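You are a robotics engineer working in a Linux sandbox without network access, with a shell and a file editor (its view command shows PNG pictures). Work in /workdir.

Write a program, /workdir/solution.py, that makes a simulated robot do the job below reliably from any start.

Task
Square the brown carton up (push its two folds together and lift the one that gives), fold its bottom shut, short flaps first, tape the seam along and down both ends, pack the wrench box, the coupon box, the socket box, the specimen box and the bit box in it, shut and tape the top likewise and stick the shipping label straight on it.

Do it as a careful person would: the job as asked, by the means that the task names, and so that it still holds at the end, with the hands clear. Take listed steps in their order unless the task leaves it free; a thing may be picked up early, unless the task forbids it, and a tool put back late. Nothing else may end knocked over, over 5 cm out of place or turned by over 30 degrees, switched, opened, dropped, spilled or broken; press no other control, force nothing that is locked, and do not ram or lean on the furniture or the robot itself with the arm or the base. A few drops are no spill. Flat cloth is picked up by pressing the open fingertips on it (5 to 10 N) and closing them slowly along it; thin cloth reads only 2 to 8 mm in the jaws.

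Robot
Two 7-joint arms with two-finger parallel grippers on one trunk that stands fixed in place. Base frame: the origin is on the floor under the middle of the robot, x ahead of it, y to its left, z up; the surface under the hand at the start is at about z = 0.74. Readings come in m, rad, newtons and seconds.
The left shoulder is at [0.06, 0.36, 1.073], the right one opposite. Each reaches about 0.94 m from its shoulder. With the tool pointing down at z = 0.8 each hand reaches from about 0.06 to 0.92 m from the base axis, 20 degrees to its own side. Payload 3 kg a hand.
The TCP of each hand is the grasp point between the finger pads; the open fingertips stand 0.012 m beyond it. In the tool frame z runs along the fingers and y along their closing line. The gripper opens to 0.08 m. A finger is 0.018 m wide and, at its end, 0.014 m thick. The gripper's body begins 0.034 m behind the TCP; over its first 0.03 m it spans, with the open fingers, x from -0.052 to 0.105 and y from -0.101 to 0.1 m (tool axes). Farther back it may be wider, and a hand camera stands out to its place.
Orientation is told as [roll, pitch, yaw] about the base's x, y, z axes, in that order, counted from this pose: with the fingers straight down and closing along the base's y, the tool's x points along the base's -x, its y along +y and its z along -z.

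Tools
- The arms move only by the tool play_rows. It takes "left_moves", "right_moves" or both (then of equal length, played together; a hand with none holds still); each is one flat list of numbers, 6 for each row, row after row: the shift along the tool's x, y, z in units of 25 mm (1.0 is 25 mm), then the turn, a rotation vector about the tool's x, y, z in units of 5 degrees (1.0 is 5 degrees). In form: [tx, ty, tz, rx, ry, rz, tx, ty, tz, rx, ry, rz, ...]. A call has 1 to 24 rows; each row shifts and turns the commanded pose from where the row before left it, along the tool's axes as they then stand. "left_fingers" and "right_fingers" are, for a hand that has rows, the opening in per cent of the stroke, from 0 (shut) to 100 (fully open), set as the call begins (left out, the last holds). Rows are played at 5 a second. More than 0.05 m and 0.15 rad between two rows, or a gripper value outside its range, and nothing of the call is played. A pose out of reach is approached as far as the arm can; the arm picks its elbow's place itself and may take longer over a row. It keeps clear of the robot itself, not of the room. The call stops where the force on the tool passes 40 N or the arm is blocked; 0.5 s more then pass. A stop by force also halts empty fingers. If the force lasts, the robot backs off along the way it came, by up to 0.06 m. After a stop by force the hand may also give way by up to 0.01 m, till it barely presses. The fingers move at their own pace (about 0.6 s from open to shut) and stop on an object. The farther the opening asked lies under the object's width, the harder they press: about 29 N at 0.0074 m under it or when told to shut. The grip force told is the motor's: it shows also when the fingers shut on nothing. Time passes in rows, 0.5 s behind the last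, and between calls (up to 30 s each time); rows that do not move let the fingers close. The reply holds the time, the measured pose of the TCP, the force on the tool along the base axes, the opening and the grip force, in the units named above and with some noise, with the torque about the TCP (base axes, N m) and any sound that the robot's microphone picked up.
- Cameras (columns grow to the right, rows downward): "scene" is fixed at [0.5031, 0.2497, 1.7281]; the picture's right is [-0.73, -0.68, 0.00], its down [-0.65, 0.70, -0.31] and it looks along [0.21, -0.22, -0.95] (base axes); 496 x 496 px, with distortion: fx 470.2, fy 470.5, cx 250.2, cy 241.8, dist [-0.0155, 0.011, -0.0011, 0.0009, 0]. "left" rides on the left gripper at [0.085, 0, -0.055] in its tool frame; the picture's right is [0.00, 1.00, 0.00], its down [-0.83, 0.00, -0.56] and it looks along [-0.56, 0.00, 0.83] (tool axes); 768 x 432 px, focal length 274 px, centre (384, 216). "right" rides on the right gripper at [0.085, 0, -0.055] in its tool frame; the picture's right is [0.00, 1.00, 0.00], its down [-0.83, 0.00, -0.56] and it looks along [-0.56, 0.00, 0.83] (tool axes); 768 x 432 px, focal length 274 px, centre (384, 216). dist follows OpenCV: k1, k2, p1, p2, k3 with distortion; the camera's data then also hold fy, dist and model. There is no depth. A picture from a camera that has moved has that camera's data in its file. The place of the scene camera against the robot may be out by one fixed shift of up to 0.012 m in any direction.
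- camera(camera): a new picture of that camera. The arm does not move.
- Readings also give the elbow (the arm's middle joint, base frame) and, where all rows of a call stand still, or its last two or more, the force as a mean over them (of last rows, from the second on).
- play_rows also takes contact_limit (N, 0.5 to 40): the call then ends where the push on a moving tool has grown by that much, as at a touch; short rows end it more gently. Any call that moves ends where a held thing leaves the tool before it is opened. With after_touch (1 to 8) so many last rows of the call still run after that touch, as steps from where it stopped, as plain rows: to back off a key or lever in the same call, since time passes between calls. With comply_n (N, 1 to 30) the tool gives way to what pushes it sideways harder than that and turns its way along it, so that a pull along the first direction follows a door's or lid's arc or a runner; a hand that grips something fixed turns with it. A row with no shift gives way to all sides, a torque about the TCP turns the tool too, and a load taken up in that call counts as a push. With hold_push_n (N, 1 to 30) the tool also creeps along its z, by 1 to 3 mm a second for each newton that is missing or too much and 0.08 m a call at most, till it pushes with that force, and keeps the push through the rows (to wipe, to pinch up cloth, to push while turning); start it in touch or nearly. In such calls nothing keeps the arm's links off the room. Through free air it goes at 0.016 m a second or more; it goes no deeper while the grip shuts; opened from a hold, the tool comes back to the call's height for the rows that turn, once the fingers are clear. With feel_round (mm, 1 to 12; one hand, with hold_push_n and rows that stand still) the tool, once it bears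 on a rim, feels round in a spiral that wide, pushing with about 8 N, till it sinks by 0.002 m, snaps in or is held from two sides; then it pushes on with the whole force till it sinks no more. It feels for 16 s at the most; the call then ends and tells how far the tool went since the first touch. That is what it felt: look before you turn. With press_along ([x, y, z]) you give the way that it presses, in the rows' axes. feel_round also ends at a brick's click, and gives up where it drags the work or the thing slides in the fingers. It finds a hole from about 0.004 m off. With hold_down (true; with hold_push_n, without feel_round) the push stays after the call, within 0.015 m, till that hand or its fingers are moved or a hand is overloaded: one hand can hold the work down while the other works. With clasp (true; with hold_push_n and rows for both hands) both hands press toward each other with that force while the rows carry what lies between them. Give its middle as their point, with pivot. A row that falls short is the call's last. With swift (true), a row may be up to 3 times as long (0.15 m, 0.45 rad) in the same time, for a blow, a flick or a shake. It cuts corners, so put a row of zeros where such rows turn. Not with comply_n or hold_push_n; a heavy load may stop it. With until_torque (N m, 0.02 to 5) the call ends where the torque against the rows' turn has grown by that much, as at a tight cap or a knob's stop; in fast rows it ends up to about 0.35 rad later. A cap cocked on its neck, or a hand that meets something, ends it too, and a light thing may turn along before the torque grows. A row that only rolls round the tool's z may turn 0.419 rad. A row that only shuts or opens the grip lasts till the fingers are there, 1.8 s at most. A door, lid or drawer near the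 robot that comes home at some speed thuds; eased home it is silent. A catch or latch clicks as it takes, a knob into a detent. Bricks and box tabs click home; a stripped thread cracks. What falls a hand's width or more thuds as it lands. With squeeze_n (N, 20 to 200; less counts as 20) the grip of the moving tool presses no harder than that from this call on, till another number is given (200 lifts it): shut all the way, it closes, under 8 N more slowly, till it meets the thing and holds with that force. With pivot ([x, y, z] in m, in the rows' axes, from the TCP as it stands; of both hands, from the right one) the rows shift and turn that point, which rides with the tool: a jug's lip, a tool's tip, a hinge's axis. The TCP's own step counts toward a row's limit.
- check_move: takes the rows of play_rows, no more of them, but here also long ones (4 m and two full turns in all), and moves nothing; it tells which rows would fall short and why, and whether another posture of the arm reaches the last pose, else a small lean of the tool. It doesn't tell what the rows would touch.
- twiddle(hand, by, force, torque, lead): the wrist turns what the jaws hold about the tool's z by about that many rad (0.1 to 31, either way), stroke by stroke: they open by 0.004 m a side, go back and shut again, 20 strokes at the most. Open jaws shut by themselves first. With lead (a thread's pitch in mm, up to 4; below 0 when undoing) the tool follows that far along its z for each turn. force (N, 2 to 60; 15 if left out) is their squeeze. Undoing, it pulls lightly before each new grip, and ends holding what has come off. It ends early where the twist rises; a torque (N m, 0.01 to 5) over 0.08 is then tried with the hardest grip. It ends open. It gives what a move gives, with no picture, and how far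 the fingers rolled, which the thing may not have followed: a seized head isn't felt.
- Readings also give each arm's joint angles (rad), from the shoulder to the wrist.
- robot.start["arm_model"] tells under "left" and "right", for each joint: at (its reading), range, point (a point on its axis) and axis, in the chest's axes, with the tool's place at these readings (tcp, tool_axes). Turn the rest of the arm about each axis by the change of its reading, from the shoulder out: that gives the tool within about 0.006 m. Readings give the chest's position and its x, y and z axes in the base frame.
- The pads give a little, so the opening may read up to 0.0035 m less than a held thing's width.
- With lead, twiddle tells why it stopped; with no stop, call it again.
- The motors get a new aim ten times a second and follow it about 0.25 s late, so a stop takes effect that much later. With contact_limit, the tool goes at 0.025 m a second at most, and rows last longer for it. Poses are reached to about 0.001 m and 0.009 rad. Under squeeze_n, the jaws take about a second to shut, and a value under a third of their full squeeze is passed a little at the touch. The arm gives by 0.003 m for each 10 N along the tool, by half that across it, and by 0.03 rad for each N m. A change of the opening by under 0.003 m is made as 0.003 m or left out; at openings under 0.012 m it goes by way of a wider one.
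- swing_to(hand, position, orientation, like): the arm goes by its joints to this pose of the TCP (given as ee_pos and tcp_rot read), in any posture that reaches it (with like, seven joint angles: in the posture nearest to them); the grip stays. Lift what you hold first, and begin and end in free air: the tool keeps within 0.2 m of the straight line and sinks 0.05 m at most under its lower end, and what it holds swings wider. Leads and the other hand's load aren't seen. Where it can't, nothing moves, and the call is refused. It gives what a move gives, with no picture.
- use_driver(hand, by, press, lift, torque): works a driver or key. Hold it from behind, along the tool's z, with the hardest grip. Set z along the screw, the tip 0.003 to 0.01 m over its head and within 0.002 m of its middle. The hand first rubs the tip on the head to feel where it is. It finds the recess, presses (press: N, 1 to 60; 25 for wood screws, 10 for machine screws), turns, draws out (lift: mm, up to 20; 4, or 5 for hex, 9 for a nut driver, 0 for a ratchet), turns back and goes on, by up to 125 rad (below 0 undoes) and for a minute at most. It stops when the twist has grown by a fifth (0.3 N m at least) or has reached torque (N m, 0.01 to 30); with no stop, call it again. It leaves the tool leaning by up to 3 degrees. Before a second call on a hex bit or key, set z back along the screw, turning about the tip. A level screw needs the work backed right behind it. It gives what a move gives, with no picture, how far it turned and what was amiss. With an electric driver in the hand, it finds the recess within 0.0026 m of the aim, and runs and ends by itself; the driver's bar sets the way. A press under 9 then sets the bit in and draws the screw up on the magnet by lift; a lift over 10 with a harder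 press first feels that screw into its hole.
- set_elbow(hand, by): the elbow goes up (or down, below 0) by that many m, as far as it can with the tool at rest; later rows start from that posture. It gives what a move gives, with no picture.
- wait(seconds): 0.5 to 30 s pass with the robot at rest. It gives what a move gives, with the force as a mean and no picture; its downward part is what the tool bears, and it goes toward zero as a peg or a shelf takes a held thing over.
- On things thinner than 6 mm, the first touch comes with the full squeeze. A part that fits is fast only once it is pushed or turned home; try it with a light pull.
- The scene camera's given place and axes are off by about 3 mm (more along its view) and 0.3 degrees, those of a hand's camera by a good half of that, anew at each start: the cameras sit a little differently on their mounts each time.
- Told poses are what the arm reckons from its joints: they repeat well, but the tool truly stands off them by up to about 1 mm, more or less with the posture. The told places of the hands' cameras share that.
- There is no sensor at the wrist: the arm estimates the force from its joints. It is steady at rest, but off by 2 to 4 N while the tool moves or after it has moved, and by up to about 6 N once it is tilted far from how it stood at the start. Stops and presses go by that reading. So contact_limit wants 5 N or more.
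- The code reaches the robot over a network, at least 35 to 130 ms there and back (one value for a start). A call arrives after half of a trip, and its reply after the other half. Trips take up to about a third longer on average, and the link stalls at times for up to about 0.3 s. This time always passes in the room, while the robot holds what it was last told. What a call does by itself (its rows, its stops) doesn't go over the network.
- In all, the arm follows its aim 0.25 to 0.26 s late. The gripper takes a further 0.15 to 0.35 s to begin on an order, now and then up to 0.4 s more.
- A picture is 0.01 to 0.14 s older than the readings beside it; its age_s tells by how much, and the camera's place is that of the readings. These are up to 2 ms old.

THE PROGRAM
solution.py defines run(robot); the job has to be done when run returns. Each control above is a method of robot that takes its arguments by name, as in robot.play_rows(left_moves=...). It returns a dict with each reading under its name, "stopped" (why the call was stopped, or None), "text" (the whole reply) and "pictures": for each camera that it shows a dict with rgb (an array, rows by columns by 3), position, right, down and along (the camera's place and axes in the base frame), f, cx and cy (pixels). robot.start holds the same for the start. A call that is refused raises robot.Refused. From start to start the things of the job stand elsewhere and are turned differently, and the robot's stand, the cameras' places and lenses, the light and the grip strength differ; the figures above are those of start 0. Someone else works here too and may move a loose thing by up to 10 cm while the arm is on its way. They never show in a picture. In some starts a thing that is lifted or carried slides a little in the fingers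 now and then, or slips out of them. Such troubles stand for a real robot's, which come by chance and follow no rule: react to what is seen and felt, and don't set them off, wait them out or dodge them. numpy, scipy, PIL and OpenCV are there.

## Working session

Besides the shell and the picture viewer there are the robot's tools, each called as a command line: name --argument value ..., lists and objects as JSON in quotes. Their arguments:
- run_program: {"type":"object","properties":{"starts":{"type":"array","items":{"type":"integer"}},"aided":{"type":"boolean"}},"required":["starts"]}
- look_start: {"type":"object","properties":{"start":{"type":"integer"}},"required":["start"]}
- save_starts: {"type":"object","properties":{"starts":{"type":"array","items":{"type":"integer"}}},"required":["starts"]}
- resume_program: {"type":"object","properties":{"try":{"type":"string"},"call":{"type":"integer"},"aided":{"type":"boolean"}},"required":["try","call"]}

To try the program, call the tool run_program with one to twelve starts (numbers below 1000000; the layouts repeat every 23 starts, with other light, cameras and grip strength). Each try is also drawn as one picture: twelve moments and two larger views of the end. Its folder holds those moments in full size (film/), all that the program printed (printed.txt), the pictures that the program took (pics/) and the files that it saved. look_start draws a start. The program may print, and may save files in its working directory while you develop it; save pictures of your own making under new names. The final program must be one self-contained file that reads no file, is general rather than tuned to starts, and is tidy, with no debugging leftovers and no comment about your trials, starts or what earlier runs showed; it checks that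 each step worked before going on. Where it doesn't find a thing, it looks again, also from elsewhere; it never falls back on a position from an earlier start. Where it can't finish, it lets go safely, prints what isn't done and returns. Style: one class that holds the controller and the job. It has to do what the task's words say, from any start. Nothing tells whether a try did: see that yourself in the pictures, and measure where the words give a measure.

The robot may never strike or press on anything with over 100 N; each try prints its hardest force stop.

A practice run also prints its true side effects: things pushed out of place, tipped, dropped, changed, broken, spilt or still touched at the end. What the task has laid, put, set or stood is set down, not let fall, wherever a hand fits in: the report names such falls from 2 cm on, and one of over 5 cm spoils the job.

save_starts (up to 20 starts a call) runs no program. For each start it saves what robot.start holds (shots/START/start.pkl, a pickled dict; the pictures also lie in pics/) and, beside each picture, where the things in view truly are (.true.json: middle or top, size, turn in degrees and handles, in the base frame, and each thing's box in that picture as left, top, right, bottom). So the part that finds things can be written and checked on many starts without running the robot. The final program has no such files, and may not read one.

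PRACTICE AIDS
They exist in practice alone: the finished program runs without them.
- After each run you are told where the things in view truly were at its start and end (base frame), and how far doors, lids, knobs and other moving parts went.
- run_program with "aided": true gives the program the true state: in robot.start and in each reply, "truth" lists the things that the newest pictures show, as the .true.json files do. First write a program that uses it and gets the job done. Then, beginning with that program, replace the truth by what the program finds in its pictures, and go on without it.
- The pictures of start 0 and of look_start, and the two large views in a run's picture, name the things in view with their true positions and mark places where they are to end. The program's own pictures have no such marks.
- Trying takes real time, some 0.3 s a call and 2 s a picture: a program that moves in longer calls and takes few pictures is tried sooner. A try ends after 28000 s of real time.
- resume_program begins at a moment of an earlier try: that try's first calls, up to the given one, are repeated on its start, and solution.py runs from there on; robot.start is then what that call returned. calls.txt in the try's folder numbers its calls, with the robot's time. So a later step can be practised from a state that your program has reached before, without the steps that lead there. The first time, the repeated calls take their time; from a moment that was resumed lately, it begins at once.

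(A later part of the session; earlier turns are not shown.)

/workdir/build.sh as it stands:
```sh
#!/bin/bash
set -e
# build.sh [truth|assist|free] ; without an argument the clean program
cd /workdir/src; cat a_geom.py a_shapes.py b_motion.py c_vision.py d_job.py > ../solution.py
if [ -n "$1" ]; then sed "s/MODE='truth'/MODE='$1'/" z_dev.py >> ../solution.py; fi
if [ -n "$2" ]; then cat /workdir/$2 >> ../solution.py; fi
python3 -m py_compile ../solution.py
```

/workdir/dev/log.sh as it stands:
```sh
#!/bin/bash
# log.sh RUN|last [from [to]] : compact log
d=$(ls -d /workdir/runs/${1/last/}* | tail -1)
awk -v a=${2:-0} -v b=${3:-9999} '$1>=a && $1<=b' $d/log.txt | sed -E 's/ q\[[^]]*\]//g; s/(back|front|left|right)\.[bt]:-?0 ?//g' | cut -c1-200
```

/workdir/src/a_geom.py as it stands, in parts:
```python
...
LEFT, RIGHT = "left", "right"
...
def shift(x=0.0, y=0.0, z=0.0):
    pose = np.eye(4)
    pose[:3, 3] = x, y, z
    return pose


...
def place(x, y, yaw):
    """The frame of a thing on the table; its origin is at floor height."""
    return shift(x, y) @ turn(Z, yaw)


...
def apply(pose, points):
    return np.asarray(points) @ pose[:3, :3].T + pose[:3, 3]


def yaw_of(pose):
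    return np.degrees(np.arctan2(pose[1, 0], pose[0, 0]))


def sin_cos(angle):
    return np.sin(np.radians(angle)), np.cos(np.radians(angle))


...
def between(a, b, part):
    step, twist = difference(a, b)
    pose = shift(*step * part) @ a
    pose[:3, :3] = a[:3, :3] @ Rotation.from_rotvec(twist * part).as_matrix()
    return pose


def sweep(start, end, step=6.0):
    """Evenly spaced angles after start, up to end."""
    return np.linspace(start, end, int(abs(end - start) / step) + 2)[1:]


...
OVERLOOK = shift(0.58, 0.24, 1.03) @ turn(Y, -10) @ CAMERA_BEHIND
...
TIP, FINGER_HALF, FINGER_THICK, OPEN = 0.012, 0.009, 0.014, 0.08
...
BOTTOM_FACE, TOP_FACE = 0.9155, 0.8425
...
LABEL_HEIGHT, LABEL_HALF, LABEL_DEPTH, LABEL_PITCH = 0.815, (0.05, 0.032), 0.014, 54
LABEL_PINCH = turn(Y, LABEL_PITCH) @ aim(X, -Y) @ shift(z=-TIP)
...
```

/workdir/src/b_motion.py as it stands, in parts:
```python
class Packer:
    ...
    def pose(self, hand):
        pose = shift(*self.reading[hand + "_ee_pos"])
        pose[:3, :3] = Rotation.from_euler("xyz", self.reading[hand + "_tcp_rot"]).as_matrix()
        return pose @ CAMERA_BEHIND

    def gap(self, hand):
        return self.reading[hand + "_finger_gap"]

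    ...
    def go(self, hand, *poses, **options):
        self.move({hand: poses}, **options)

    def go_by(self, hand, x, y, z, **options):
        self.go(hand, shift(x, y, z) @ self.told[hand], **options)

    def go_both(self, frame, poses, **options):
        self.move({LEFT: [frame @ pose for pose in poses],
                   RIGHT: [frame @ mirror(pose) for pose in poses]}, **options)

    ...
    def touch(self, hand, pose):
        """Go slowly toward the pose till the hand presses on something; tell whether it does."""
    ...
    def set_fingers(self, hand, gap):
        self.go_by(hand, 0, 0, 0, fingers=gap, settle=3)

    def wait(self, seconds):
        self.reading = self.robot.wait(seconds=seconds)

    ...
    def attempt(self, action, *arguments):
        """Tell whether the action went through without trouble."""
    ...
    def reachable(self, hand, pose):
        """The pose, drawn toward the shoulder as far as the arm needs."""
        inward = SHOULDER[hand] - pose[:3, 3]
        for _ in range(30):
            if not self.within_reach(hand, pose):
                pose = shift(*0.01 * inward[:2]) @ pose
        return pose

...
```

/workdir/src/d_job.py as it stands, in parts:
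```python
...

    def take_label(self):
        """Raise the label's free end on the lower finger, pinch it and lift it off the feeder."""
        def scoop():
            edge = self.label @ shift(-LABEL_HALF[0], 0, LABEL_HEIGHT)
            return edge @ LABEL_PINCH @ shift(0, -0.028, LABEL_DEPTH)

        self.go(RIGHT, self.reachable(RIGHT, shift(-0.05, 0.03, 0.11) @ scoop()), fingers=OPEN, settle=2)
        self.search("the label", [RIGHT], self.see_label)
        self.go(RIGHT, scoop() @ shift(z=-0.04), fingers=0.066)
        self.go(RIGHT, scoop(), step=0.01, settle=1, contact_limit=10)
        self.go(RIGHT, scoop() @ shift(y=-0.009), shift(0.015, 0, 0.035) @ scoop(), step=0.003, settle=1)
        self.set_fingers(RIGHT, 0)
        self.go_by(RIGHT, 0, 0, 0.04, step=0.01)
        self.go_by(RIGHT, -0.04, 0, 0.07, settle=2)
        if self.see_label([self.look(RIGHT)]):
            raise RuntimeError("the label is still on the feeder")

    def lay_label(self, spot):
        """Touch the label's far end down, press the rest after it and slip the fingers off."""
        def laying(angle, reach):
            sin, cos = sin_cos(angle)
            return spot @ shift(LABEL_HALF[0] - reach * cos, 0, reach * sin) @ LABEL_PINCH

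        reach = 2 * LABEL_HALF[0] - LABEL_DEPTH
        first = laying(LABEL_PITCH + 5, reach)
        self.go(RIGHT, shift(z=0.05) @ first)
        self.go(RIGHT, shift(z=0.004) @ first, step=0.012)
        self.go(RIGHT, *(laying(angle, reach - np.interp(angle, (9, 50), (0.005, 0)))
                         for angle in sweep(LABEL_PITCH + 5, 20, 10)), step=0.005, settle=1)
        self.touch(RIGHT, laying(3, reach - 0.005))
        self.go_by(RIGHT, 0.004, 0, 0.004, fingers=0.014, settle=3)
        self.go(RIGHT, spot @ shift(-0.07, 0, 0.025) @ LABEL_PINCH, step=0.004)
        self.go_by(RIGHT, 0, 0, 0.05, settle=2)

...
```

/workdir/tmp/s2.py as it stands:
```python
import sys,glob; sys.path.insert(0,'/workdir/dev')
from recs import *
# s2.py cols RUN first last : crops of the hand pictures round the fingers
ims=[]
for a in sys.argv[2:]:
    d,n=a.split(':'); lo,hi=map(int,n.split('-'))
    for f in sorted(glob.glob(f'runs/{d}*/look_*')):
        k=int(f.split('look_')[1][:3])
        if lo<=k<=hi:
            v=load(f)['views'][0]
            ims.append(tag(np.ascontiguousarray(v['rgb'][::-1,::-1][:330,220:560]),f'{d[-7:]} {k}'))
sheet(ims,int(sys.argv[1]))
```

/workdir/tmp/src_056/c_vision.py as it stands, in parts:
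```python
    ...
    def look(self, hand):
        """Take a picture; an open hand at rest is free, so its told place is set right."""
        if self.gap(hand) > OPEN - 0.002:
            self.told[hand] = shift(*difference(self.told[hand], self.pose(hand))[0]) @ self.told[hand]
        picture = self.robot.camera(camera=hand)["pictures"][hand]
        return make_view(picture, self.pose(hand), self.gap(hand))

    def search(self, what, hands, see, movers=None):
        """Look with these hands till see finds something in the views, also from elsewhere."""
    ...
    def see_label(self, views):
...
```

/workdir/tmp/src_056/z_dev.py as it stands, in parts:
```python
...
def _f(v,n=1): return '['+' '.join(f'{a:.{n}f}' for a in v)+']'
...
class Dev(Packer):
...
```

```bash
cd /workdir; dev/log.sh 059; tail -12 runs/059_start47/calls.txt | cut -c1-250; grep -n "LABEL_PINCH =" -B2 solution.py
```

```text
1 run:1463 654s l e[0.4 -0.4 0.5] F[-1 1 1] g79.6/0 r e[0.4 0.5 -0.4] F[1 1 1] g79.9/0
2 run:1464 look right
2 run:1464 label ok [35 66 46] [0.895 -0.284] -7.2 err [-2.5 -3.0] 0.8d 
3 take_label:1266 658s r e[-0.5 -0.4 -0.3] F[-0 -1 0] g79.9/0
4 take_label:1267 look right
4 take_label:1267 label ok [35 71 50] [0.901 -0.280] -7.2 moved [6 4] err [3.5 1.5] 0.8d 
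5 take_label:1268 660s r e[-0.5 0.7 1.3] F[0 -1 2] g66.0/0
6 take_label:1269 663s r e[-0.5 0.4 -0.6] F[1 1 1] g66.0/0
7 take_label:1270 666s r e[-1.3 0.4 -0.3] F[0 -0 1] g66.0/0
8 take_label:1271 668s r e[-0.9 0.3 0.1] F[1 0 2] g0.0/24
9 take_label:1272 670s r e[-0.5 0.6 -1.1] F[-1 -0 -0] g0.0/24
10 take_label:1273 671s r e[-0.1 -0.2 -0.2] F[-1 -1 0] g0.0/24
11 take_label:1274 look right
11 take_label:1274 label ok [34 74 45] [0.901 -0.280] -7.7 moved [0 0] err [3.5 1.5] 0.3d 
288 650.0 s play_rows
289 653.6 s play_rows
290 653.6 s camera
291 658.1 s play_rows
292 658.1 s camera
293 660.5 s play_rows
294 662.8 s play_rows
295 666.4 s play_rows
296 668.5 s play_rows
297 669.9 s play_rows
298 671.4 s play_rows
299 671.4 s camera
130-# The label's frame is at its middle, with x pointing into the feeder.
131-LABEL_HEIGHT, LABEL_HALF, LABEL_DEPTH, LABEL_PITCH = 0.815, (0.05, 0.032), 0.014, 54
132:LABEL_PINCH = turn(Y, LABEL_PITCH) @ aim(X, -Y) @ shift(z=-TIP)
```

```bash
cd /workdir; cat > tmp/x2.py <<'E'

def run(robot):
    s=Dev(robot)
    s.label=place(0.901,-0.28,-7.2)
    def scoop():
        edge = s.label @ shift(-LABEL_HALF[0], 0, LABEL_HEIGHT)
        return edge @ LABEL_PINCH @ shift(0, -0.028, LABEL_DEPTH)
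    def lk():
        s.look(RIGHT); t=s.T.get('shipping label'); print(_f(s.pose(RIGHT)[:3,3],4),t and (t['centre'],t['foot_top_z']))
    s.go(RIGHT, s.reachable(RIGHT, shift(-0.05, 0.03, 0.11) @ scoop()), fingers=OPEN, settle=2)
    s.go(RIGHT, scoop() @ shift(z=-0.04), fingers=0.066)
    s.go(RIGHT, scoop(), step=0.01, settle=1, contact_limit=10); lk()
    a=scoop() @ shift(y=-0.009); b=shift(0.015, 0, 0.035) @ scoop()
    for k in range(6):
        s.go(RIGHT, between(a,b,k/5), step=0.003, settle=1); lk()
    s.set_fingers(RIGHT, 0); lk()
E
./build.sh dev tmp/x2.py
```

```text
(no output)
```

resume_program --try "056_start47" --call 288 --aided true

```text
start 47: the program ran to its end; ended at 672 s after 18 calls; force stops 0; side effects: sp label is still touched; picture: runs/060_start47/film.png
truly, at the start (base frame, m): brown carton middle [0.737, -0.024, 0.742], turned -96.0 degrees; wrench box middle [0.685, 0.309, 0.751], turned -6.0 degrees; brown carton inside top [0.695, -0.02, 0.818], turned -96.0 degrees; coupon box middle [0.706, 0.167, 0.752], turned -84.0 degrees; socket box middle [0.604, 0.187, 0.756], turned -60.0 degrees; specimen box middle [0.796, 0.221, 0.755], turned -93.0 degrees; bit box middle [0.884, 0.154, 0.754], turned -110.0 degrees; shipping label middle [0.898, -0.281, 0.815], turned -98.0 degrees; brown carton back bottom flap middle [0.636, -0.164, 0.751], turned to 0.0 degrees (shut 90.0, open 0.0); brown carton right bottom flap middle [0.637, -0.195, 0.744], turned to -0.0 degrees (shut 90.0, open 0.0); brown carton front bottom flap middle [0.651, -0.015, 0.742], turned to 0.0 degrees (shut 90.0, open 0.0); brown carton back wall middle [0.722, -0.173, 0.751], turned to 178.0 degrees (shut 90.0, open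 0.0); brown carton left bottom flap middle [0.658, 0.014, 0.748], turned to 0.0 degrees (shut 90.0, open 0.0); brown carton left wall middle [0.74, 0.006, 0.748], turned to 2.0 degrees (shut 90.0, open 0.0); brown carton back top flap middle [0.808, -0.182, 0.751], turned to 0.0 degrees (shut 90.0, open 0.0)
truly, at the end (base frame, m): brown carton middle [0.671, 0.011, 0.79], turned 2.0 degrees; shipping label middle [0.915, -0.283, 0.832], turned -98.0 degrees; label feeder middle [0.931, -0.285, 0.777], turned -98.0 degrees; red tape gun middle [0.782, -0.493, 0.769], turned 2.0 degrees; brown carton right wall middle [0.783, -0.063, 0.79], turned to 88.1 degrees (shut 90.0, open 0.0); brown carton right top flap middle [0.744, -0.065, 0.834], turned to 89.7 degrees (shut 90.0, open 0.0); brown carton back wall middle [0.68, -0.143, 0.79], turned to 91.9 degrees (shut 90.0, open 0.0); brown carton back top flap middle [0.679, -0.105, 0.838], turned to 90.0 degrees (shut 90.0, open 0.0); brown carton front top flap middle [0.672, -0.028, 0.838], turned to 90.0 degrees (shut 90.0, open 0.0); brown carton left top flap middle [0.607, -0.067, 0.834], turned to 89.7 degrees (shut 90.0, open 0.0); brown carton left wall middle [0.569, -0.07, 0.79], turned to 88.1 degrees (shut 90.0, open 0.0); leaflet middle [1.072, 0.064, 0.873], turned -99.0 degrees
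truly, parts that move: brown carton back bottom flap turns from 90 (shut) to 0 (open) degrees: 0 at the start, 0 to 0 on the way, 0 at the end; brown carton right bottom flap turns from 90 (shut) to 0 (open) degrees: -0 at the start, -0 to -0 on the way, -0 at the end; brown carton front bottom flap turns from 90 (shut) to 0 (open) degrees: 0 at the start, 0 to 0 on the way, 0 at the end; brown carton back wall turns from 90 (shut) to 0 (open) degrees: 178 at the start, 91.9 to 178 on the way, 91.9 at the end; brown carton left bottom flap turns from 90 (shut) to 0 (open) degrees: 0 at the start, 0 to 0 on the way, 0 at the end; brown carton left wall turns from 90 (shut) to 0 (open) degrees: 2 at the start, 2 to 88.1 on the way, 88.1 at the end; brown carton back top flap turns from 90 (shut) to 0 (open) degrees: 0 at the start, 0 to 90 on the way, 90 at the end; brown carton left top flap turns from 90 (shut) to 0 (open) degrees: 89.7 at the start, 89.7 to 89.7 on the way, 89.7 at the end
[0.8753 -0.2769 0.8287] ([0.898, -0.281, 0.815], [0.814, 0.816])
[0.8823 -0.2771 0.8337] ([0.898, -0.281, 0.817], [0.815, 0.82])
[0.8838 -0.2778 0.8404] ([0.899, -0.281, 0.821], [0.815, 0.827])
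[0.8857 -0.2773 0.8467] ([0.901, -0.281, 0.824], [0.815, 0.834])
[0.8872 -0.2770 0.8520] ([0.902, -0.281, 0.827], [0.815, 0.838])
[0.8888 -0.2770 0.8584] ([0.904, -0.281, 0.828], [0.815, 0.842])
[0.8904 -0.2769 0.8641] ([0.906, -0.282, 0.83], [0.815, 0.845])
[0.8904 -0.2769 0.8641] ([0.915, -0.283, 0.832], [0.815, 0.848])
```

```bash
cd /workdir; python3 tmp/s2.py 4 060_start47:1-30
```

```text
(no output)
```

View /workdir/tmp/m.png

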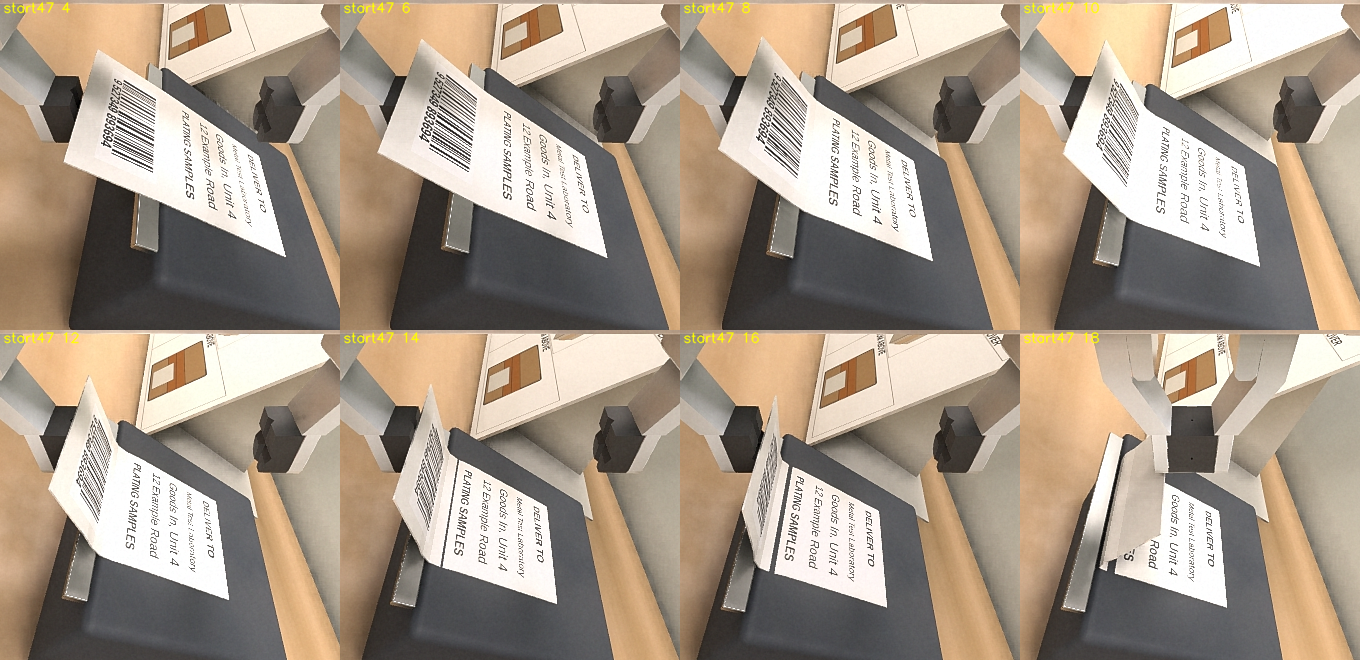

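```bash
cd /workdir; python3 - <<'E'
p='src/d_job.py'; s=open(p).read()
a=s.index('    def take_label'); b=s.index('    def lay_label')
s=s[:a]+'''    def take_label(self):
        """Pinch the label's free end and peel it off the feeder.

        The lower finger swings the end up about the feeder's edge. The hand draws back as it
        closes, so that the finger follows that arc and does not shove the label in.
        """
        def pinch(depth):
            hinge = self.label @ shift(LABEL_FREE - LABEL_HALF[0], 0, LABEL_HEIGHT)
            return hinge @ LABEL_PINCH @ shift(z=depth)

        self.go(RIGHT, self.reachable(RIGHT, shift(-0.05, 0.03, 0.1) @ pinch(-0.015)), fingers=OPEN, settle=2)
        self.search("the label", [RIGHT], self.see_label)
        self.go(RIGHT, pinch(-0.05), fingers=0.068)
        self.go(RIGHT, pinch(-0.004), step=0.01, settle=1, contact_limit=10)
        for angle in (54, 45, 36, 27, 19, 11, 0):
            sin, cos = sin_cos(angle)
            self.go(RIGHT, pinch(LABEL_DEPTH + 0.003 * sin - LABEL_FREE * cos), step=0.002, settle=1,
                    fingers=2 * LABEL_FREE * sin)
        self.wait(1)
        self.go_by(RIGHT, 0.008, 0, 0.06, step=0.01)
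        self.go_by(RIGHT, -0.04, 0, 0.08, settle=2)
        if self.see_label([self.look(RIGHT)]):
            raise RuntimeError("the label is still on the feeder")

'''+s[b:]
open(p,'w').write(s)
p='src/a_geom.py'; s=open(p).read()
s=s.replace('LABEL_HEIGHT, LABEL_HALF, LABEL_DEPTH, LABEL_PITCH = 0.815, (0.05, 0.032), 0.014, 54','LABEL_HEIGHT, LABEL_HALF, LABEL_FREE = 0.815, (0.05, 0.032), 0.0333\nLABEL_DEPTH, LABEL_PITCH = 0.013, 54')
open(p,'w').write(s)
E
cat > tmp/x2.py <<'E'

def run(robot):
    s=Dev(robot)
    s.go_both(np.eye(4), [OVERLOOK], fingers=OPEN, settle=2)
    s.search("label",[RIGHT],s.see_label)
    pl=s.play
    def play(*a):
        pl(*a)
        if s.gap(RIGHT)<0.06 and s.told[RIGHT][2,3]<0.86: s.look(RIGHT); t=s.T.get('shipping label'); print(f'{s.gap(RIGHT)*1e3:.0f}',t['centre'],t['foot_top_z'],_f(s.reading['right_contact_force'],0))
    s.play=play
    s.attempt(s.take_label)
    t=s.T.get('shipping label')
    if t: print('rel',_f(apply(np.linalg.inv(s.pose(RIGHT)),t['centre'])*1e3),'depth',round(62-apply(np.linalg.inv(s.pose(RIGHT)),t['centre'])[2]*1e3),t['yaw'],t['tilt'],round(yaw_of(s.label)))
E
./build.sh dev tmp/x2.py
```

```text
(no output)
```

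resume_program --try "056_start47" --call 288 --aided true

```text
start 47: the program ran to its end; ended at 682 s after 24 calls; force stops 0; side effects: sp label is still touched; picture: runs/061_start47/film.png
truly, at the start (base frame, m): brown carton middle [0.737, -0.024, 0.742], turned -96.0 degrees; wrench box middle [0.685, 0.309, 0.751], turned -6.0 degrees; brown carton inside top [0.695, -0.02, 0.818], turned -96.0 degrees; coupon box middle [0.706, 0.167, 0.752], turned -84.0 degrees; socket box middle [0.604, 0.187, 0.756], turned -60.0 degrees; specimen box middle [0.796, 0.221, 0.755], turned -93.0 degrees; bit box middle [0.884, 0.154, 0.754], turned -110.0 degrees; shipping label middle [0.898, -0.281, 0.815], turned -98.0 degrees; brown carton back bottom flap middle [0.636, -0.164, 0.751], turned to 0.0 degrees (shut 90.0, open 0.0); brown carton right bottom flap middle [0.637, -0.195, 0.744], turned to -0.0 degrees (shut 90.0, open 0.0); brown carton front bottom flap middle [0.651, -0.015, 0.742], turned to 0.0 degrees (shut 90.0, open 0.0); brown carton back wall middle [0.722, -0.173, 0.751], turned to 178.0 degrees (shut 90.0, open 0.0); brown carton left bottom flap middle [0.658, 0.014, 0.748], turned to 0.0 degrees (shut 90.0, open 0.0); brown carton left wall middle [0.74, 0.006, 0.748], turned to 2.0 degrees (shut 90.0, open 0.0); brown carton back top flap middle [0.808, -0.182, 0.751], turned to 0.0 degrees (shut 90.0, open 0.0)
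truly, at the end (base frame, m): brown carton middle [0.671, 0.011, 0.79], turned 2.0 degrees; shipping label middle [0.859, -0.279, 0.94], turned -97.0 degrees; label feeder middle [0.931, -0.285, 0.777], turned -98.0 degrees; brown carton back top flap middle [0.679, -0.105, 0.838], turned to 90.0 degrees (shut 90.0, open 0.0); brown carton right top flap middle [0.744, -0.065, 0.834], turned to 89.7 degrees (shut 90.0, open 0.0); brown carton back wall middle [0.68, -0.143, 0.79], turned to 91.9 degrees (shut 90.0, open 0.0); brown carton right wall middle [0.783, -0.063, 0.79], turned to 88.1 degrees (shut 90.0, open 0.0); red tape gun middle [0.782, -0.493, 0.769], turned 2.0 degrees; brown carton front top flap middle [0.672, -0.028, 0.838], turned to 90.0 degrees (shut 90.0, open 0.0); brown carton left top flap middle [0.607, -0.067, 0.834], turned to 89.7 degrees (shut 90.0, open 0.0); brown carton left wall middle [0.569, -0.07, 0.79], turned to 88.1 degrees (shut 90.0, open 0.0); leaflet middle [1.072, 0.064, 0.873], turned -99.0 degrees
truly, parts that move: brown carton back bottom flap turns from 90 (shut) to 0 (open) degrees: 0 at the start, 0 to 0 on the way, 0 at the end; brown carton right bottom flap turns from 90 (shut) to 0 (open) degrees: -0 at the start, -0 to -0 on the way, -0 at the end; brown carton front bottom flap turns from 90 (shut) to 0 (open) degrees: 0 at the start, 0 to 0 on the way, 0 at the end; brown carton back wall turns from 90 (shut) to 0 (open) degrees: 178 at the start, 91.9 to 178 on the way, 91.9 at the end; brown carton left bottom flap turns from 90 (shut) to 0 (open) degrees: 0 at the start, 0 to 0 on the way, 0 at the end; brown carton left wall turns from 90 (shut) to 0 (open) degrees: 2 at the start, 2 to 88.1 on the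 way, 88.1 at the end; brown carton back top flap turns from 90 (shut) to 0 (open) degrees: 0 at the start, 0 to 90 on the way, 90 at the end; brown carton left top flap turns from 90 (shut) to 0 (open) degrees: 89.7 at the start, 89.7 to 89.7 on the way, 89.7 at the end
54 [0.898, -0.281, 0.816] [0.815, 0.817] [0 1 0]
47 [0.898, -0.281, 0.819] [0.815, 0.823] [0 0 0]
39 [0.901, -0.28, 0.821] [0.815, 0.827] [0 0 0]
30 [0.902, -0.28, 0.823] [0.815, 0.83] [-1 -0 0]
22 [0.903, -0.281, 0.825] [0.815, 0.835] [-0 0 0]
13 [0.905, -0.281, 0.827] [0.815, 0.838] [0 0 1]
0 [0.907, -0.281, 0.829] [0.815, 0.842] [-0 -0 2]
24 take_label:1282 label NOT FOUND [9 17 60]
rel [0.4 4.4 48.1] depth 14 -97.0 60 -7
```

```bash
cd /workdir; python3 tmp/s2.py 4 061_start47:5-30
```

```text
(no output)
```

View /workdir/tmp/m.png

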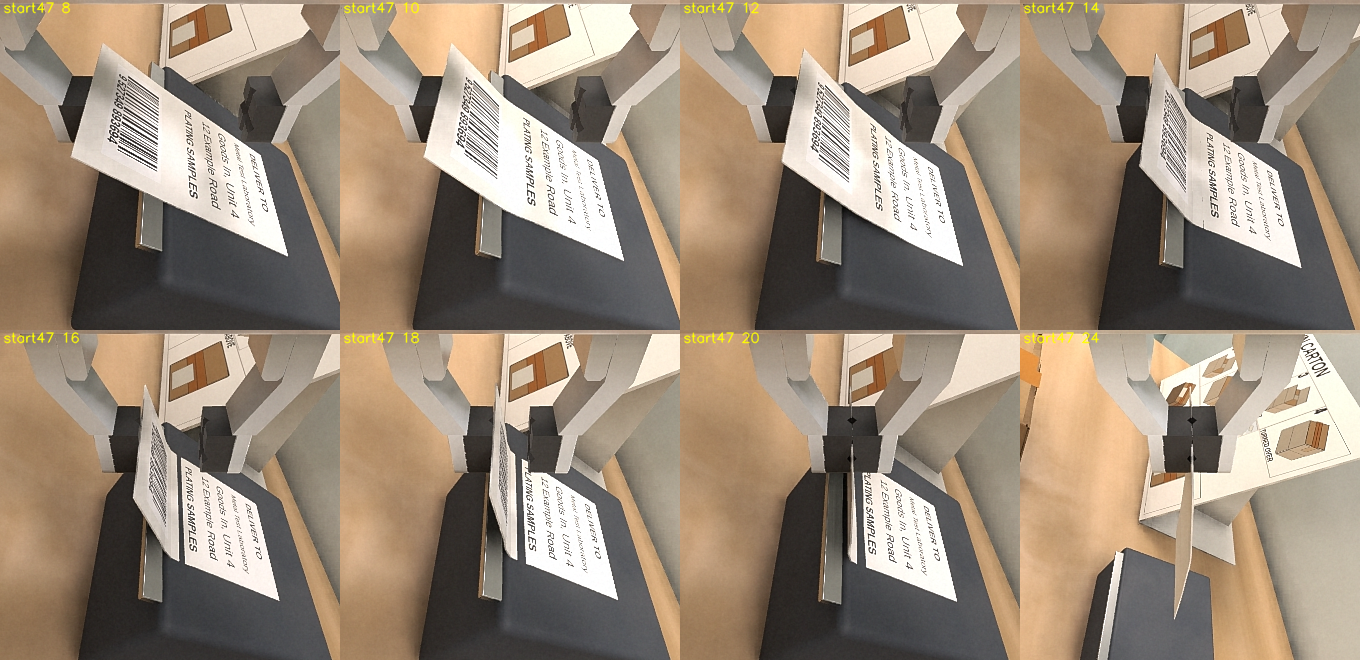

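```bash
cd /workdir; cat > tmp/x2.py <<'E'

def run(robot):
    s=Dev(robot); s.carton=place(0.675,-0.066,2); s.label=place(0.9,-0.28,-7)
    s.attempt(s.stick_label)
    print(''.join(l.split(' q[')[0].split(' ',1)[1][:130]+l.split(']')[-1][:150]+'\n' for l in open('log.txt') if 'lay_label' in l or 'touch' in l))
    print(s.T.get('shipping label'))
E
./build.sh dev tmp/x2.py
```

```text
(no output)
```

resume_program --try "056_start47" --call 288 --aided true

```text
start 47: the program ran to its end; ended at 696 s after 30 calls; force stops 0; side effects: sp label is still touched; picture: runs/062_start47/film.png
truly, at the start (base frame, m): brown carton middle [0.737, -0.024, 0.742], turned -96.0 degrees; wrench box middle [0.685, 0.309, 0.751], turned -6.0 degrees; brown carton inside top [0.695, -0.02, 0.818], turned -96.0 degrees; coupon box middle [0.706, 0.167, 0.752], turned -84.0 degrees; socket box middle [0.604, 0.187, 0.756], turned -60.0 degrees; specimen box middle [0.796, 0.221, 0.755], turned -93.0 degrees; bit box middle [0.884, 0.154, 0.754], turned -110.0 degrees; shipping label middle [0.898, -0.281, 0.815], turned -98.0 degrees; brown carton back bottom flap middle [0.636, -0.164, 0.751], turned to 0.0 degrees (shut 90.0, open 0.0); brown carton right bottom flap middle [0.637, -0.195, 0.744], turned to -0.0 degrees (shut 90.0, open 0.0); brown carton front bottom flap middle [0.651, -0.015, 0.742], turned to 0.0 degrees (shut 90.0, open 0.0); brown carton back wall middle [0.722, -0.173, 0.751], turned to 178.0 degrees (shut 90.0, open 0.0); brown carton left bottom flap middle [0.658, 0.014, 0.748], turned to 0.0 degrees (shut 90.0, open 0.0); brown carton left wall middle [0.74, 0.006, 0.748], turned to 2.0 degrees (shut 90.0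, open 0.0); brown carton back top flap middle [0.808, -0.182, 0.751], turned to 0.0 degrees (shut 90.0, open 0.0)
truly, at the end (base frame, m): brown carton middle [0.673, 0.011, 0.79], turned 2.0 degrees; shipping label middle [0.656, -0.032, 0.952], turned -89.0 degrees; brown carton front top flap middle [0.675, -0.027, 0.838], turned to 90.0 degrees (shut 90.0, open 0.0); brown carton left top flap middle [0.609, -0.066, 0.834], turned to 89.7 degrees (shut 90.0, open 0.0); brown carton back top flap middle [0.682, -0.104, 0.838], turned to 89.9 degrees (shut 90.0, open 0.0); brown carton right top flap middle [0.747, -0.064, 0.834], turned to 89.7 degrees (shut 90.0, open 0.0); brown carton left wall middle [0.571, -0.069, 0.79], turned to 88.1 degrees (shut 90.0, open 0.0); brown carton back wall middle [0.683, -0.142, 0.79], turned to 91.9 degrees (shut 90.0, open 0.0); brown carton right wall middle [0.785, -0.062, 0.79], turned to 88.1 degrees (shut 90.0, open 0.0); label feeder middle [0.931, -0.285, 0.777], turned -98.0 degrees
truly, parts that move: brown carton back bottom flap turns from 90 (shut) to 0 (open) degrees: 0 at the start, 0 to 0 on the way, 0 at the end; brown carton right bottom flap turns from 90 (shut) to 0 (open) degrees: -0 at the start, -0 to -0 on the way, -0 at the end; brown carton front bottom flap turns from 90 (shut) to 0 (open) degrees: 0 at the start, 0 to 0 on the way, 0 at the end; brown carton back wall turns from 90 (shut) to 0 (open) degrees: 178 at the start, 91.9 to 178 on the way, 91.9 at the end; brown carton left bottom flap turns from 90 (shut) to 0 (open) degrees: 0 at the start, 0 to 0 on the way, 0 at the end; brown carton left wall turns from 90 (shut) to 0 (open) degrees: 2 at the start, 2 to 88.1 on the way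, 88.1 at the end; brown carton back top flap turns from 90 (shut) to 0 (open) degrees: 0 at the start, 0 to 90 on the way, 89.9 at the end; brown carton left top flap turns from 90 (shut) to 0 (open) degrees: 89.7 at the start, 89.7 to 89.7 on the way, 89.7 at the end
16 take_label:1282 label NOT FOUND [9 19 62]
20 touch:475 stopped in row 12 (right hand): the force on the tool changed by as much as was asked; the
label [18 17] [219 -222] -9.7; label [27 0] [219 -222] -9.7; label [27 0] [219 -222] -9.7; label [28 0] [219 -222] -9.7; @ 30 ['stick_label:1319', 'search:567'] Trouble in stick_label: the label on the carton is not to be seen
lay_label:1293 676s r e[0.9 -0.2 -0.6] F[-1 1 2] g0.3/31

lay_label:1294 677s r e[-0.1 -0.6 -0.7] F[0 0 1] g0.3/30

lay_label:1295 680s r e[-0.6 -0.6 -0.3] F[-2 -0 1] g0.3/31

touch:475 683s r e[0.9 -0.8 8.5] F[-1 0 2] g0.3/31 stopped in row 12 (right hand): the force on the tool changed by as much as was asked; the commanded pose now lies on the row's line, as far along as
lay_label:1298 685s r e[0.7 0.5 -0.6] F[-1 -0 1] g14.3/0

lay_label:1299 688s r e[0.8 -0.2 0.2] F[-0 -0 1] g14.3/0

lay_label:1300 689s r e[1.2 0.7 0.2] F[-1 0 0] g14.3/0


{'name': 'shipping label', 'centre': [0.656, -0.032, 0.952], 'size': [0.064, 0.1, 0.0], 'yaw': -89.0, 'tilt': 60, 'foot_top_z': [0.908, 0.996]}
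```

```bash
cd /workdir; grep -n "" runs/062_start47/calls.txt | sed -n 300,312p; cat > tmp/x2.py <<'E'

def run(robot):
    s=Dev(robot); s.carton=place(0.675,-0.066,2); s.label=place(0.9,-0.28,-7)
    spot=s.carton @ shift(0, 0.037, TOP_FACE - 0.0015)
    def lk(w):
        s.look(RIGHT); t=s.T.get('shipping label'); print(w,_f((apply(s.pose(RIGHT),(0,0,TIP))-spot[:3,3])*1e3),_f(s.reading['right_contact_force'],0),t and (t['centre'],t['foot_top_z']))
    def laying(angle, reach):
        sin, cos = sin_cos(angle)
        return spot @ shift(LABEL_HALF[0] - reach * cos, 0, reach * sin) @ LABEL_PINCH
    reach = 2 * LABEL_HALF[0] - LABEL_DEPTH
    first = laying(LABEL_PITCH + 5, reach)
    s.go(RIGHT, shift(z=0.05) @ first)
    s.go(RIGHT, shift(z=0.004) @ first, step=0.012); lk('first')
    for a0,a1 in ((59,45),(45,32),(32,20),(20,12),(12,9),(9,7)):
        s.go(RIGHT, *(laying(angle, reach - np.interp(angle, (9, 50), (0.005, 0))) for angle in sweep(a0,a1, 10)), step=0.005, settle=2); lk(a1)
    s.go_by(RIGHT, 0.004, 0, 0.004, fingers=0.014, settle=3); lk('open')
    a=s.told[RIGHT]
    for k in (1,2,3,4):
        s.go(RIGHT, between(a,spot @ shift(-0.07, 0, 0.025) @ LABEL_PINCH,k/4), step=0.004); lk('back')
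E
./build.sh dev tmp/x2.py
```

```text
300:300 667.2 s play_rows
301:301 668.8 s wait
302:302 670.7 s play_rows
303:303 672.3 s play_rows
304:304 672.3 s camera
305:305 675.7 s play_rows
306:306 677.0 s play_rows
307:307 680.3 s play_rows
308:308 683.4 s play_rows
309:309 684.7 s play_rows
310:310 687.5 s play_rows
311:311 688.8 s play_rows
312:312 688.8 s camera
```

resume_program --try "062_start47" --call 304 --aided true

```text
start 47: the program ran to its end; ended at 700 s after 25 calls; force stops 0; side effects: none; picture: runs/063_start47/film.png
truly, at the start (base frame, m): brown carton middle [0.737, -0.024, 0.742], turned -96.0 degrees; wrench box middle [0.685, 0.309, 0.751], turned -6.0 degrees; brown carton inside top [0.695, -0.02, 0.818], turned -96.0 degrees; coupon box middle [0.706, 0.167, 0.752], turned -84.0 degrees; socket box middle [0.604, 0.187, 0.756], turned -60.0 degrees; specimen box middle [0.796, 0.221, 0.755], turned -93.0 degrees; bit box middle [0.884, 0.154, 0.754], turned -110.0 degrees; shipping label middle [0.898, -0.281, 0.815], turned -98.0 degrees; brown carton back bottom flap middle [0.636, -0.164, 0.751], turned to 0.0 degrees (shut 90.0, open 0.0); brown carton right bottom flap middle [0.637, -0.195, 0.744], turned to -0.0 degrees (shut 90.0, open 0.0); brown carton front bottom flap middle [0.651, -0.015, 0.742], turned to 0.0 degrees (shut 90.0, open 0.0); brown carton back wall middle [0.722, -0.173, 0.751], turned to 178.0 degrees (shut 90.0, open 0.0); brown carton left bottom flap middle [0.658, 0.014, 0.748], turned to 0.0 degrees (shut 90.0, open 0.0); brown carton left wall middle [0.74, 0.006, 0.748], turned to 2.0 degrees (shut 90.0, open 0.0); brown carton back top flap middle [0.808, -0.182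, 0.751], turned to 0.0 degrees (shut 90.0, open 0.0)
truly, at the end (base frame, m): brown carton middle [0.672, 0.011, 0.79], turned 2.0 degrees; shipping label middle [0.671, -0.029, 0.84], turned -88.0 degrees; brown carton left top flap middle [0.608, -0.067, 0.834], turned to 89.7 degrees (shut 90.0, open 0.0); brown carton front top flap middle [0.673, -0.027, 0.838], turned to 90.0 degrees (shut 90.0, open 0.0); brown carton left wall middle [0.57, -0.069, 0.79], turned to 88.1 degrees (shut 90.0, open 0.0); brown carton back top flap middle [0.68, -0.105, 0.838], turned to 89.8 degrees (shut 90.0, open 0.0); brown carton right top flap middle [0.745, -0.065, 0.834], turned to 89.7 degrees (shut 90.0, open 0.0); brown carton back wall middle [0.681, -0.143, 0.79], turned to 91.9 degrees (shut 90.0, open 0.0); brown carton right wall middle [0.783, -0.063, 0.79], turned to 88.1 degrees (shut 90.0, open 0.0); label feeder middle [0.931, -0.285, 0.777], turned -98.0 degrees
truly, parts that move: brown carton back bottom flap turns from 90 (shut) to 0 (open) degrees: 0 at the start, 0 to 0 on the way, 0 at the end; brown carton right bottom flap turns from 90 (shut) to 0 (open) degrees: -0 at the start, -0 to -0 on the way, -0 at the end; brown carton front bottom flap turns from 90 (shut) to 0 (open) degrees: 0 at the start, 0 to 0 on the way, 0 at the end; brown carton back wall turns from 90 (shut) to 0 (open) degrees: 178 at the start, 91.9 to 178 on the way, 91.9 at the end; brown carton left bottom flap turns from 90 (shut) to 0 (open) degrees: 0 at the start, 0 to 0 on the way, 0 at the end; brown carton left wall turns from 90 (shut) to 0 (open) degrees: 2 at the start, 2 to 88.1 on the way, 88.1 at the end; brown carton back top flap turns from 90 (shut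) to 0 (open) degrees: 0 at the start, 0 to 90 on the way, 89.8 at the end; brown carton left top flap turns from 90 (shut) to 0 (open) degrees: 89.7 at the start, 89.7 to 89.7 on the way, 89.7 at the end
first [5.3 0.4 77.9] [0 -0 1] ([0.695, -0.029, 0.889], [0.847, 0.932])
45 [-11.3 -0.2 60.7] [0 0 1] ([0.686, -0.029, 0.877], [0.84, 0.915])
32 [-22.3 -0.9 44.8] [-0 0 1] ([0.681, -0.029, 0.869], [0.84, 0.899])
20 [-28.4 -0.4 28.2] [-1 0 1] ([0.677, -0.029, 0.861], [0.84, 0.882])
12 [-30.7 -1.0 16.6] [-2 1 0] ([0.677, -0.029, 0.855], [0.84, 0.871])
9 [-30.8 -0.7 13.2] [-1 1 3] ([0.676, -0.029, 0.854], [0.84, 0.867])
7 [-30.9 -0.6 13.0] [-2 0 7] ([0.676, -0.029, 0.853], [0.84, 0.867])
open [-27.1 -0.8 13.7] [-2 2 1] ([0.673, -0.029, 0.854], [0.84, 0.867])
back [-37.3 -1.2 16.4] [-0 0 0] ([0.672, -0.029, 0.851], [0.84, 0.862])
back [-48.5 -1.7 19.3] [-0 -0 1] ([0.671, -0.029, 0.84], [0.84, 0.84])
back [-58.6 -1.5 21.5] [0 0 1] ([0.671, -0.029, 0.84], [0.84, 0.84])
back [-69.2 -2.2 24.3] [0 -0 1] ([0.671, -0.029, 0.84], [0.84, 0.84])
```

```bash
cd /workdir; python3 tmp/s2.py 4 063_start47:1-40
```

```text
(no output)
```

View /workdir/tmp/m.png

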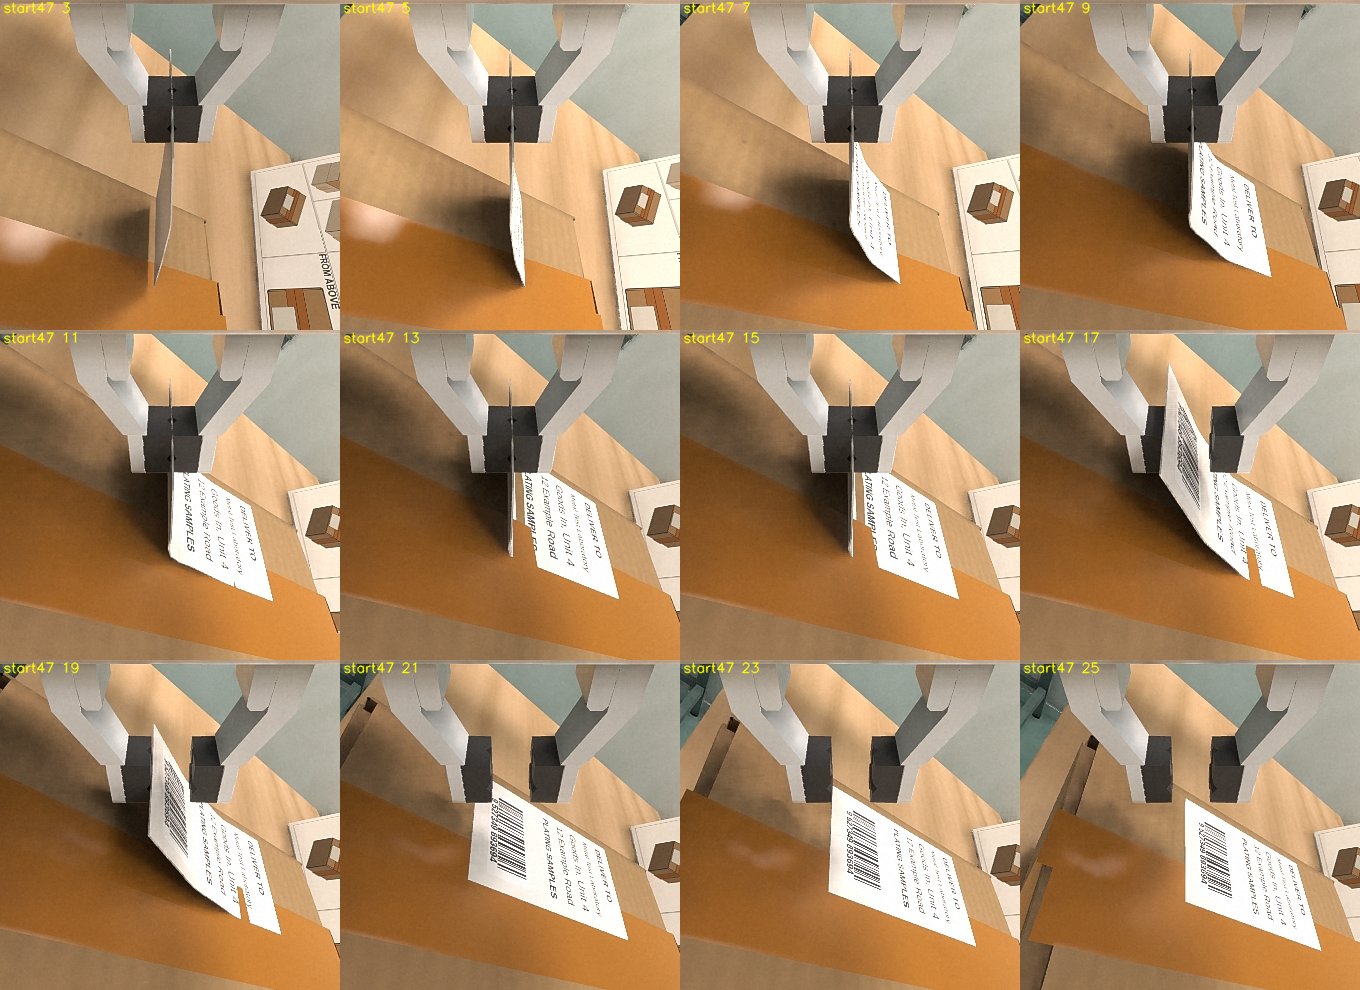

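```bash
cd /workdir; cat > tmp/x2.py <<'E'

def run(robot):
    s=Dev(robot); s.carton=place(0.675,-0.066,2); s.label=place(0.9,-0.28,-7)
    spot=s.carton @ shift(0, 0.037, TOP_FACE - 0.0015)
    def lk(w):
        s.look(RIGHT); t=s.T.get('shipping label'); print(w,_f((apply(s.pose(RIGHT),(0,0,TIP))-spot[:3,3])*1e3),_f(s.reading['right_contact_force'],0),t and (t['centre'],t['foot_top_z']))
    def laying(angle, reach):
        sin, cos = sin_cos(angle)
        return spot @ shift(LABEL_HALF[0] - reach * cos, 0, reach * sin) @ LABEL_PINCH
    reach = 2 * LABEL_HALF[0] - LABEL_DEPTH
    first = laying(LABEL_PITCH + 5, reach)
    s.go(RIGHT, shift(z=0.05) @ first)
    s.go(RIGHT, shift(z=0.004) @ first, step=0.012)
    s.go(RIGHT, *(laying(angle, reach - np.interp(angle, (9, 50), (0.005, 0))) for angle in sweep(59,20, 10)), step=0.005, settle=1); lk(20)
    s.touch(RIGHT, laying(3, reach - 0.005)); lk('touch')
    s.go_by(RIGHT, 0.004, 0, 0.004, fingers=0.014, settle=3); lk('open')
    a=s.told[RIGHT]
    for k in (1,2,3,4,5):
        s.go(RIGHT, between(a,spot @ shift(-0.07, 0, 0.025) @ LABEL_PINCH,k/5), step=0.004); lk('back')
E
./build.sh dev tmp/x2.py
```

```text
(no output)
```

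resume_program --try "062_start47" --call 304 --aided true

```text
start 47: the program ran to its end; ended at 695 s after 18 calls; force stops 0; side effects: none; picture: runs/064_start47/film.png
truly, at the start (base frame, m): brown carton middle [0.737, -0.024, 0.742], turned -96.0 degrees; wrench box middle [0.685, 0.309, 0.751], turned -6.0 degrees; brown carton inside top [0.695, -0.02, 0.818], turned -96.0 degrees; coupon box middle [0.706, 0.167, 0.752], turned -84.0 degrees; socket box middle [0.604, 0.187, 0.756], turned -60.0 degrees; specimen box middle [0.796, 0.221, 0.755], turned -93.0 degrees; bit box middle [0.884, 0.154, 0.754], turned -110.0 degrees; shipping label middle [0.898, -0.281, 0.815], turned -98.0 degrees; brown carton back bottom flap middle [0.636, -0.164, 0.751], turned to 0.0 degrees (shut 90.0, open 0.0); brown carton right bottom flap middle [0.637, -0.195, 0.744], turned to -0.0 degrees (shut 90.0, open 0.0); brown carton front bottom flap middle [0.651, -0.015, 0.742], turned to 0.0 degrees (shut 90.0, open 0.0); brown carton back wall middle [0.722, -0.173, 0.751], turned to 178.0 degrees (shut 90.0, open 0.0); brown carton left bottom flap middle [0.658, 0.014, 0.748], turned to 0.0 degrees (shut 90.0, open 0.0); brown carton left wall middle [0.74, 0.006, 0.748], turned to 2.0 degrees (shut 90.0, open 0.0); brown carton back top flap middle [0.808, -0.182, 0.751], turned to 0.0 degrees (shut 90.0, open 0.0)
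truly, at the end (base frame, m): brown carton middle [0.672, 0.011, 0.79], turned 2.0 degrees; shipping label middle [0.671, -0.03, 0.841], turned -88.0 degrees; brown carton left top flap middle [0.608, -0.067, 0.834], turned to 89.7 degrees (shut 90.0, open 0.0); brown carton front top flap middle [0.673, -0.027, 0.838], turned to 90.0 degrees (shut 90.0, open 0.0); brown carton left wall middle [0.57, -0.069, 0.79], turned to 88.1 degrees (shut 90.0, open 0.0); brown carton back top flap middle [0.68, -0.105, 0.838], turned to 89.9 degrees (shut 90.0, open 0.0); brown carton right top flap middle [0.746, -0.065, 0.834], turned to 89.7 degrees (shut 90.0, open 0.0); brown carton right wall middle [0.784, -0.063, 0.79], turned to 88.1 degrees (shut 90.0, open 0.0); label feeder middle [0.931, -0.285, 0.777], turned -98.0 degrees
truly, parts that move: brown carton back bottom flap turns from 90 (shut) to 0 (open) degrees: 0 at the start, 0 to 0 on the way, 0 at the end; brown carton right bottom flap turns from 90 (shut) to 0 (open) degrees: -0 at the start, -0 to -0 on the way, -0 at the end; brown carton front bottom flap turns from 90 (shut) to 0 (open) degrees: 0 at the start, 0 to 0 on the way, 0 at the end; brown carton back wall turns from 90 (shut) to 0 (open) degrees: 178 at the start, 91.9 to 178 on the way, 91.9 at the end; brown carton left bottom flap turns from 90 (shut) to 0 (open) degrees: 0 at the start, 0 to 0 on the way, 0 at the end; brown carton left wall turns from 90 (shut) to 0 (open) degrees: 2 at the start, 2 to 88.1 on the way, 88.1 at the end; brown carton back top flap turns from 90 (shut) to 0 (open) degrees: 0 at the start, 0 to 90 on the way, 89.9 at the end; brown carton right top flap turns from 90 (shut) to 0 (open) degrees: 89.7 at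 the start, 89.7 to 89.7 on the way, 89.7 at the end
20 [-28.6 -1.3 27.9] [0 0 1] ([0.677, -0.03, 0.861], [0.84, 0.882])
5 touch:475 stopped in row 12 (right hand): the force on the tool changed by as much as was asked; the
touch [-30.7 -0.9 13.1] [-0 0 2] ([0.677, -0.03, 0.853], [0.84, 0.867])
open [-26.6 -1.0 17.0] [-1 0 1] ([0.676, -0.029, 0.853], [0.84, 0.867])
back [-35.0 -1.7 18.4] [0 -0 1] ([0.674, -0.029, 0.851], [0.84, 0.862])
back [-44.0 -1.6 20.1] [-2 0 1] ([0.671, -0.03, 0.841], [0.84, 0.842])
back [-52.2 -1.9 21.5] [-1 0 0] ([0.671, -0.03, 0.841], [0.84, 0.842])
back [-60.4 -1.9 23.4] [-1 -0 1] ([0.671, -0.03, 0.841], [0.84, 0.842])
back [-69.8 -2.0 24.6] [-1 -0 1] ([0.671, -0.03, 0.841], [0.84, 0.842])
```

```bash
cd /workdir; python3 tmp/s2.py 4 064_start47:1-40
```

```text
(no output)
```

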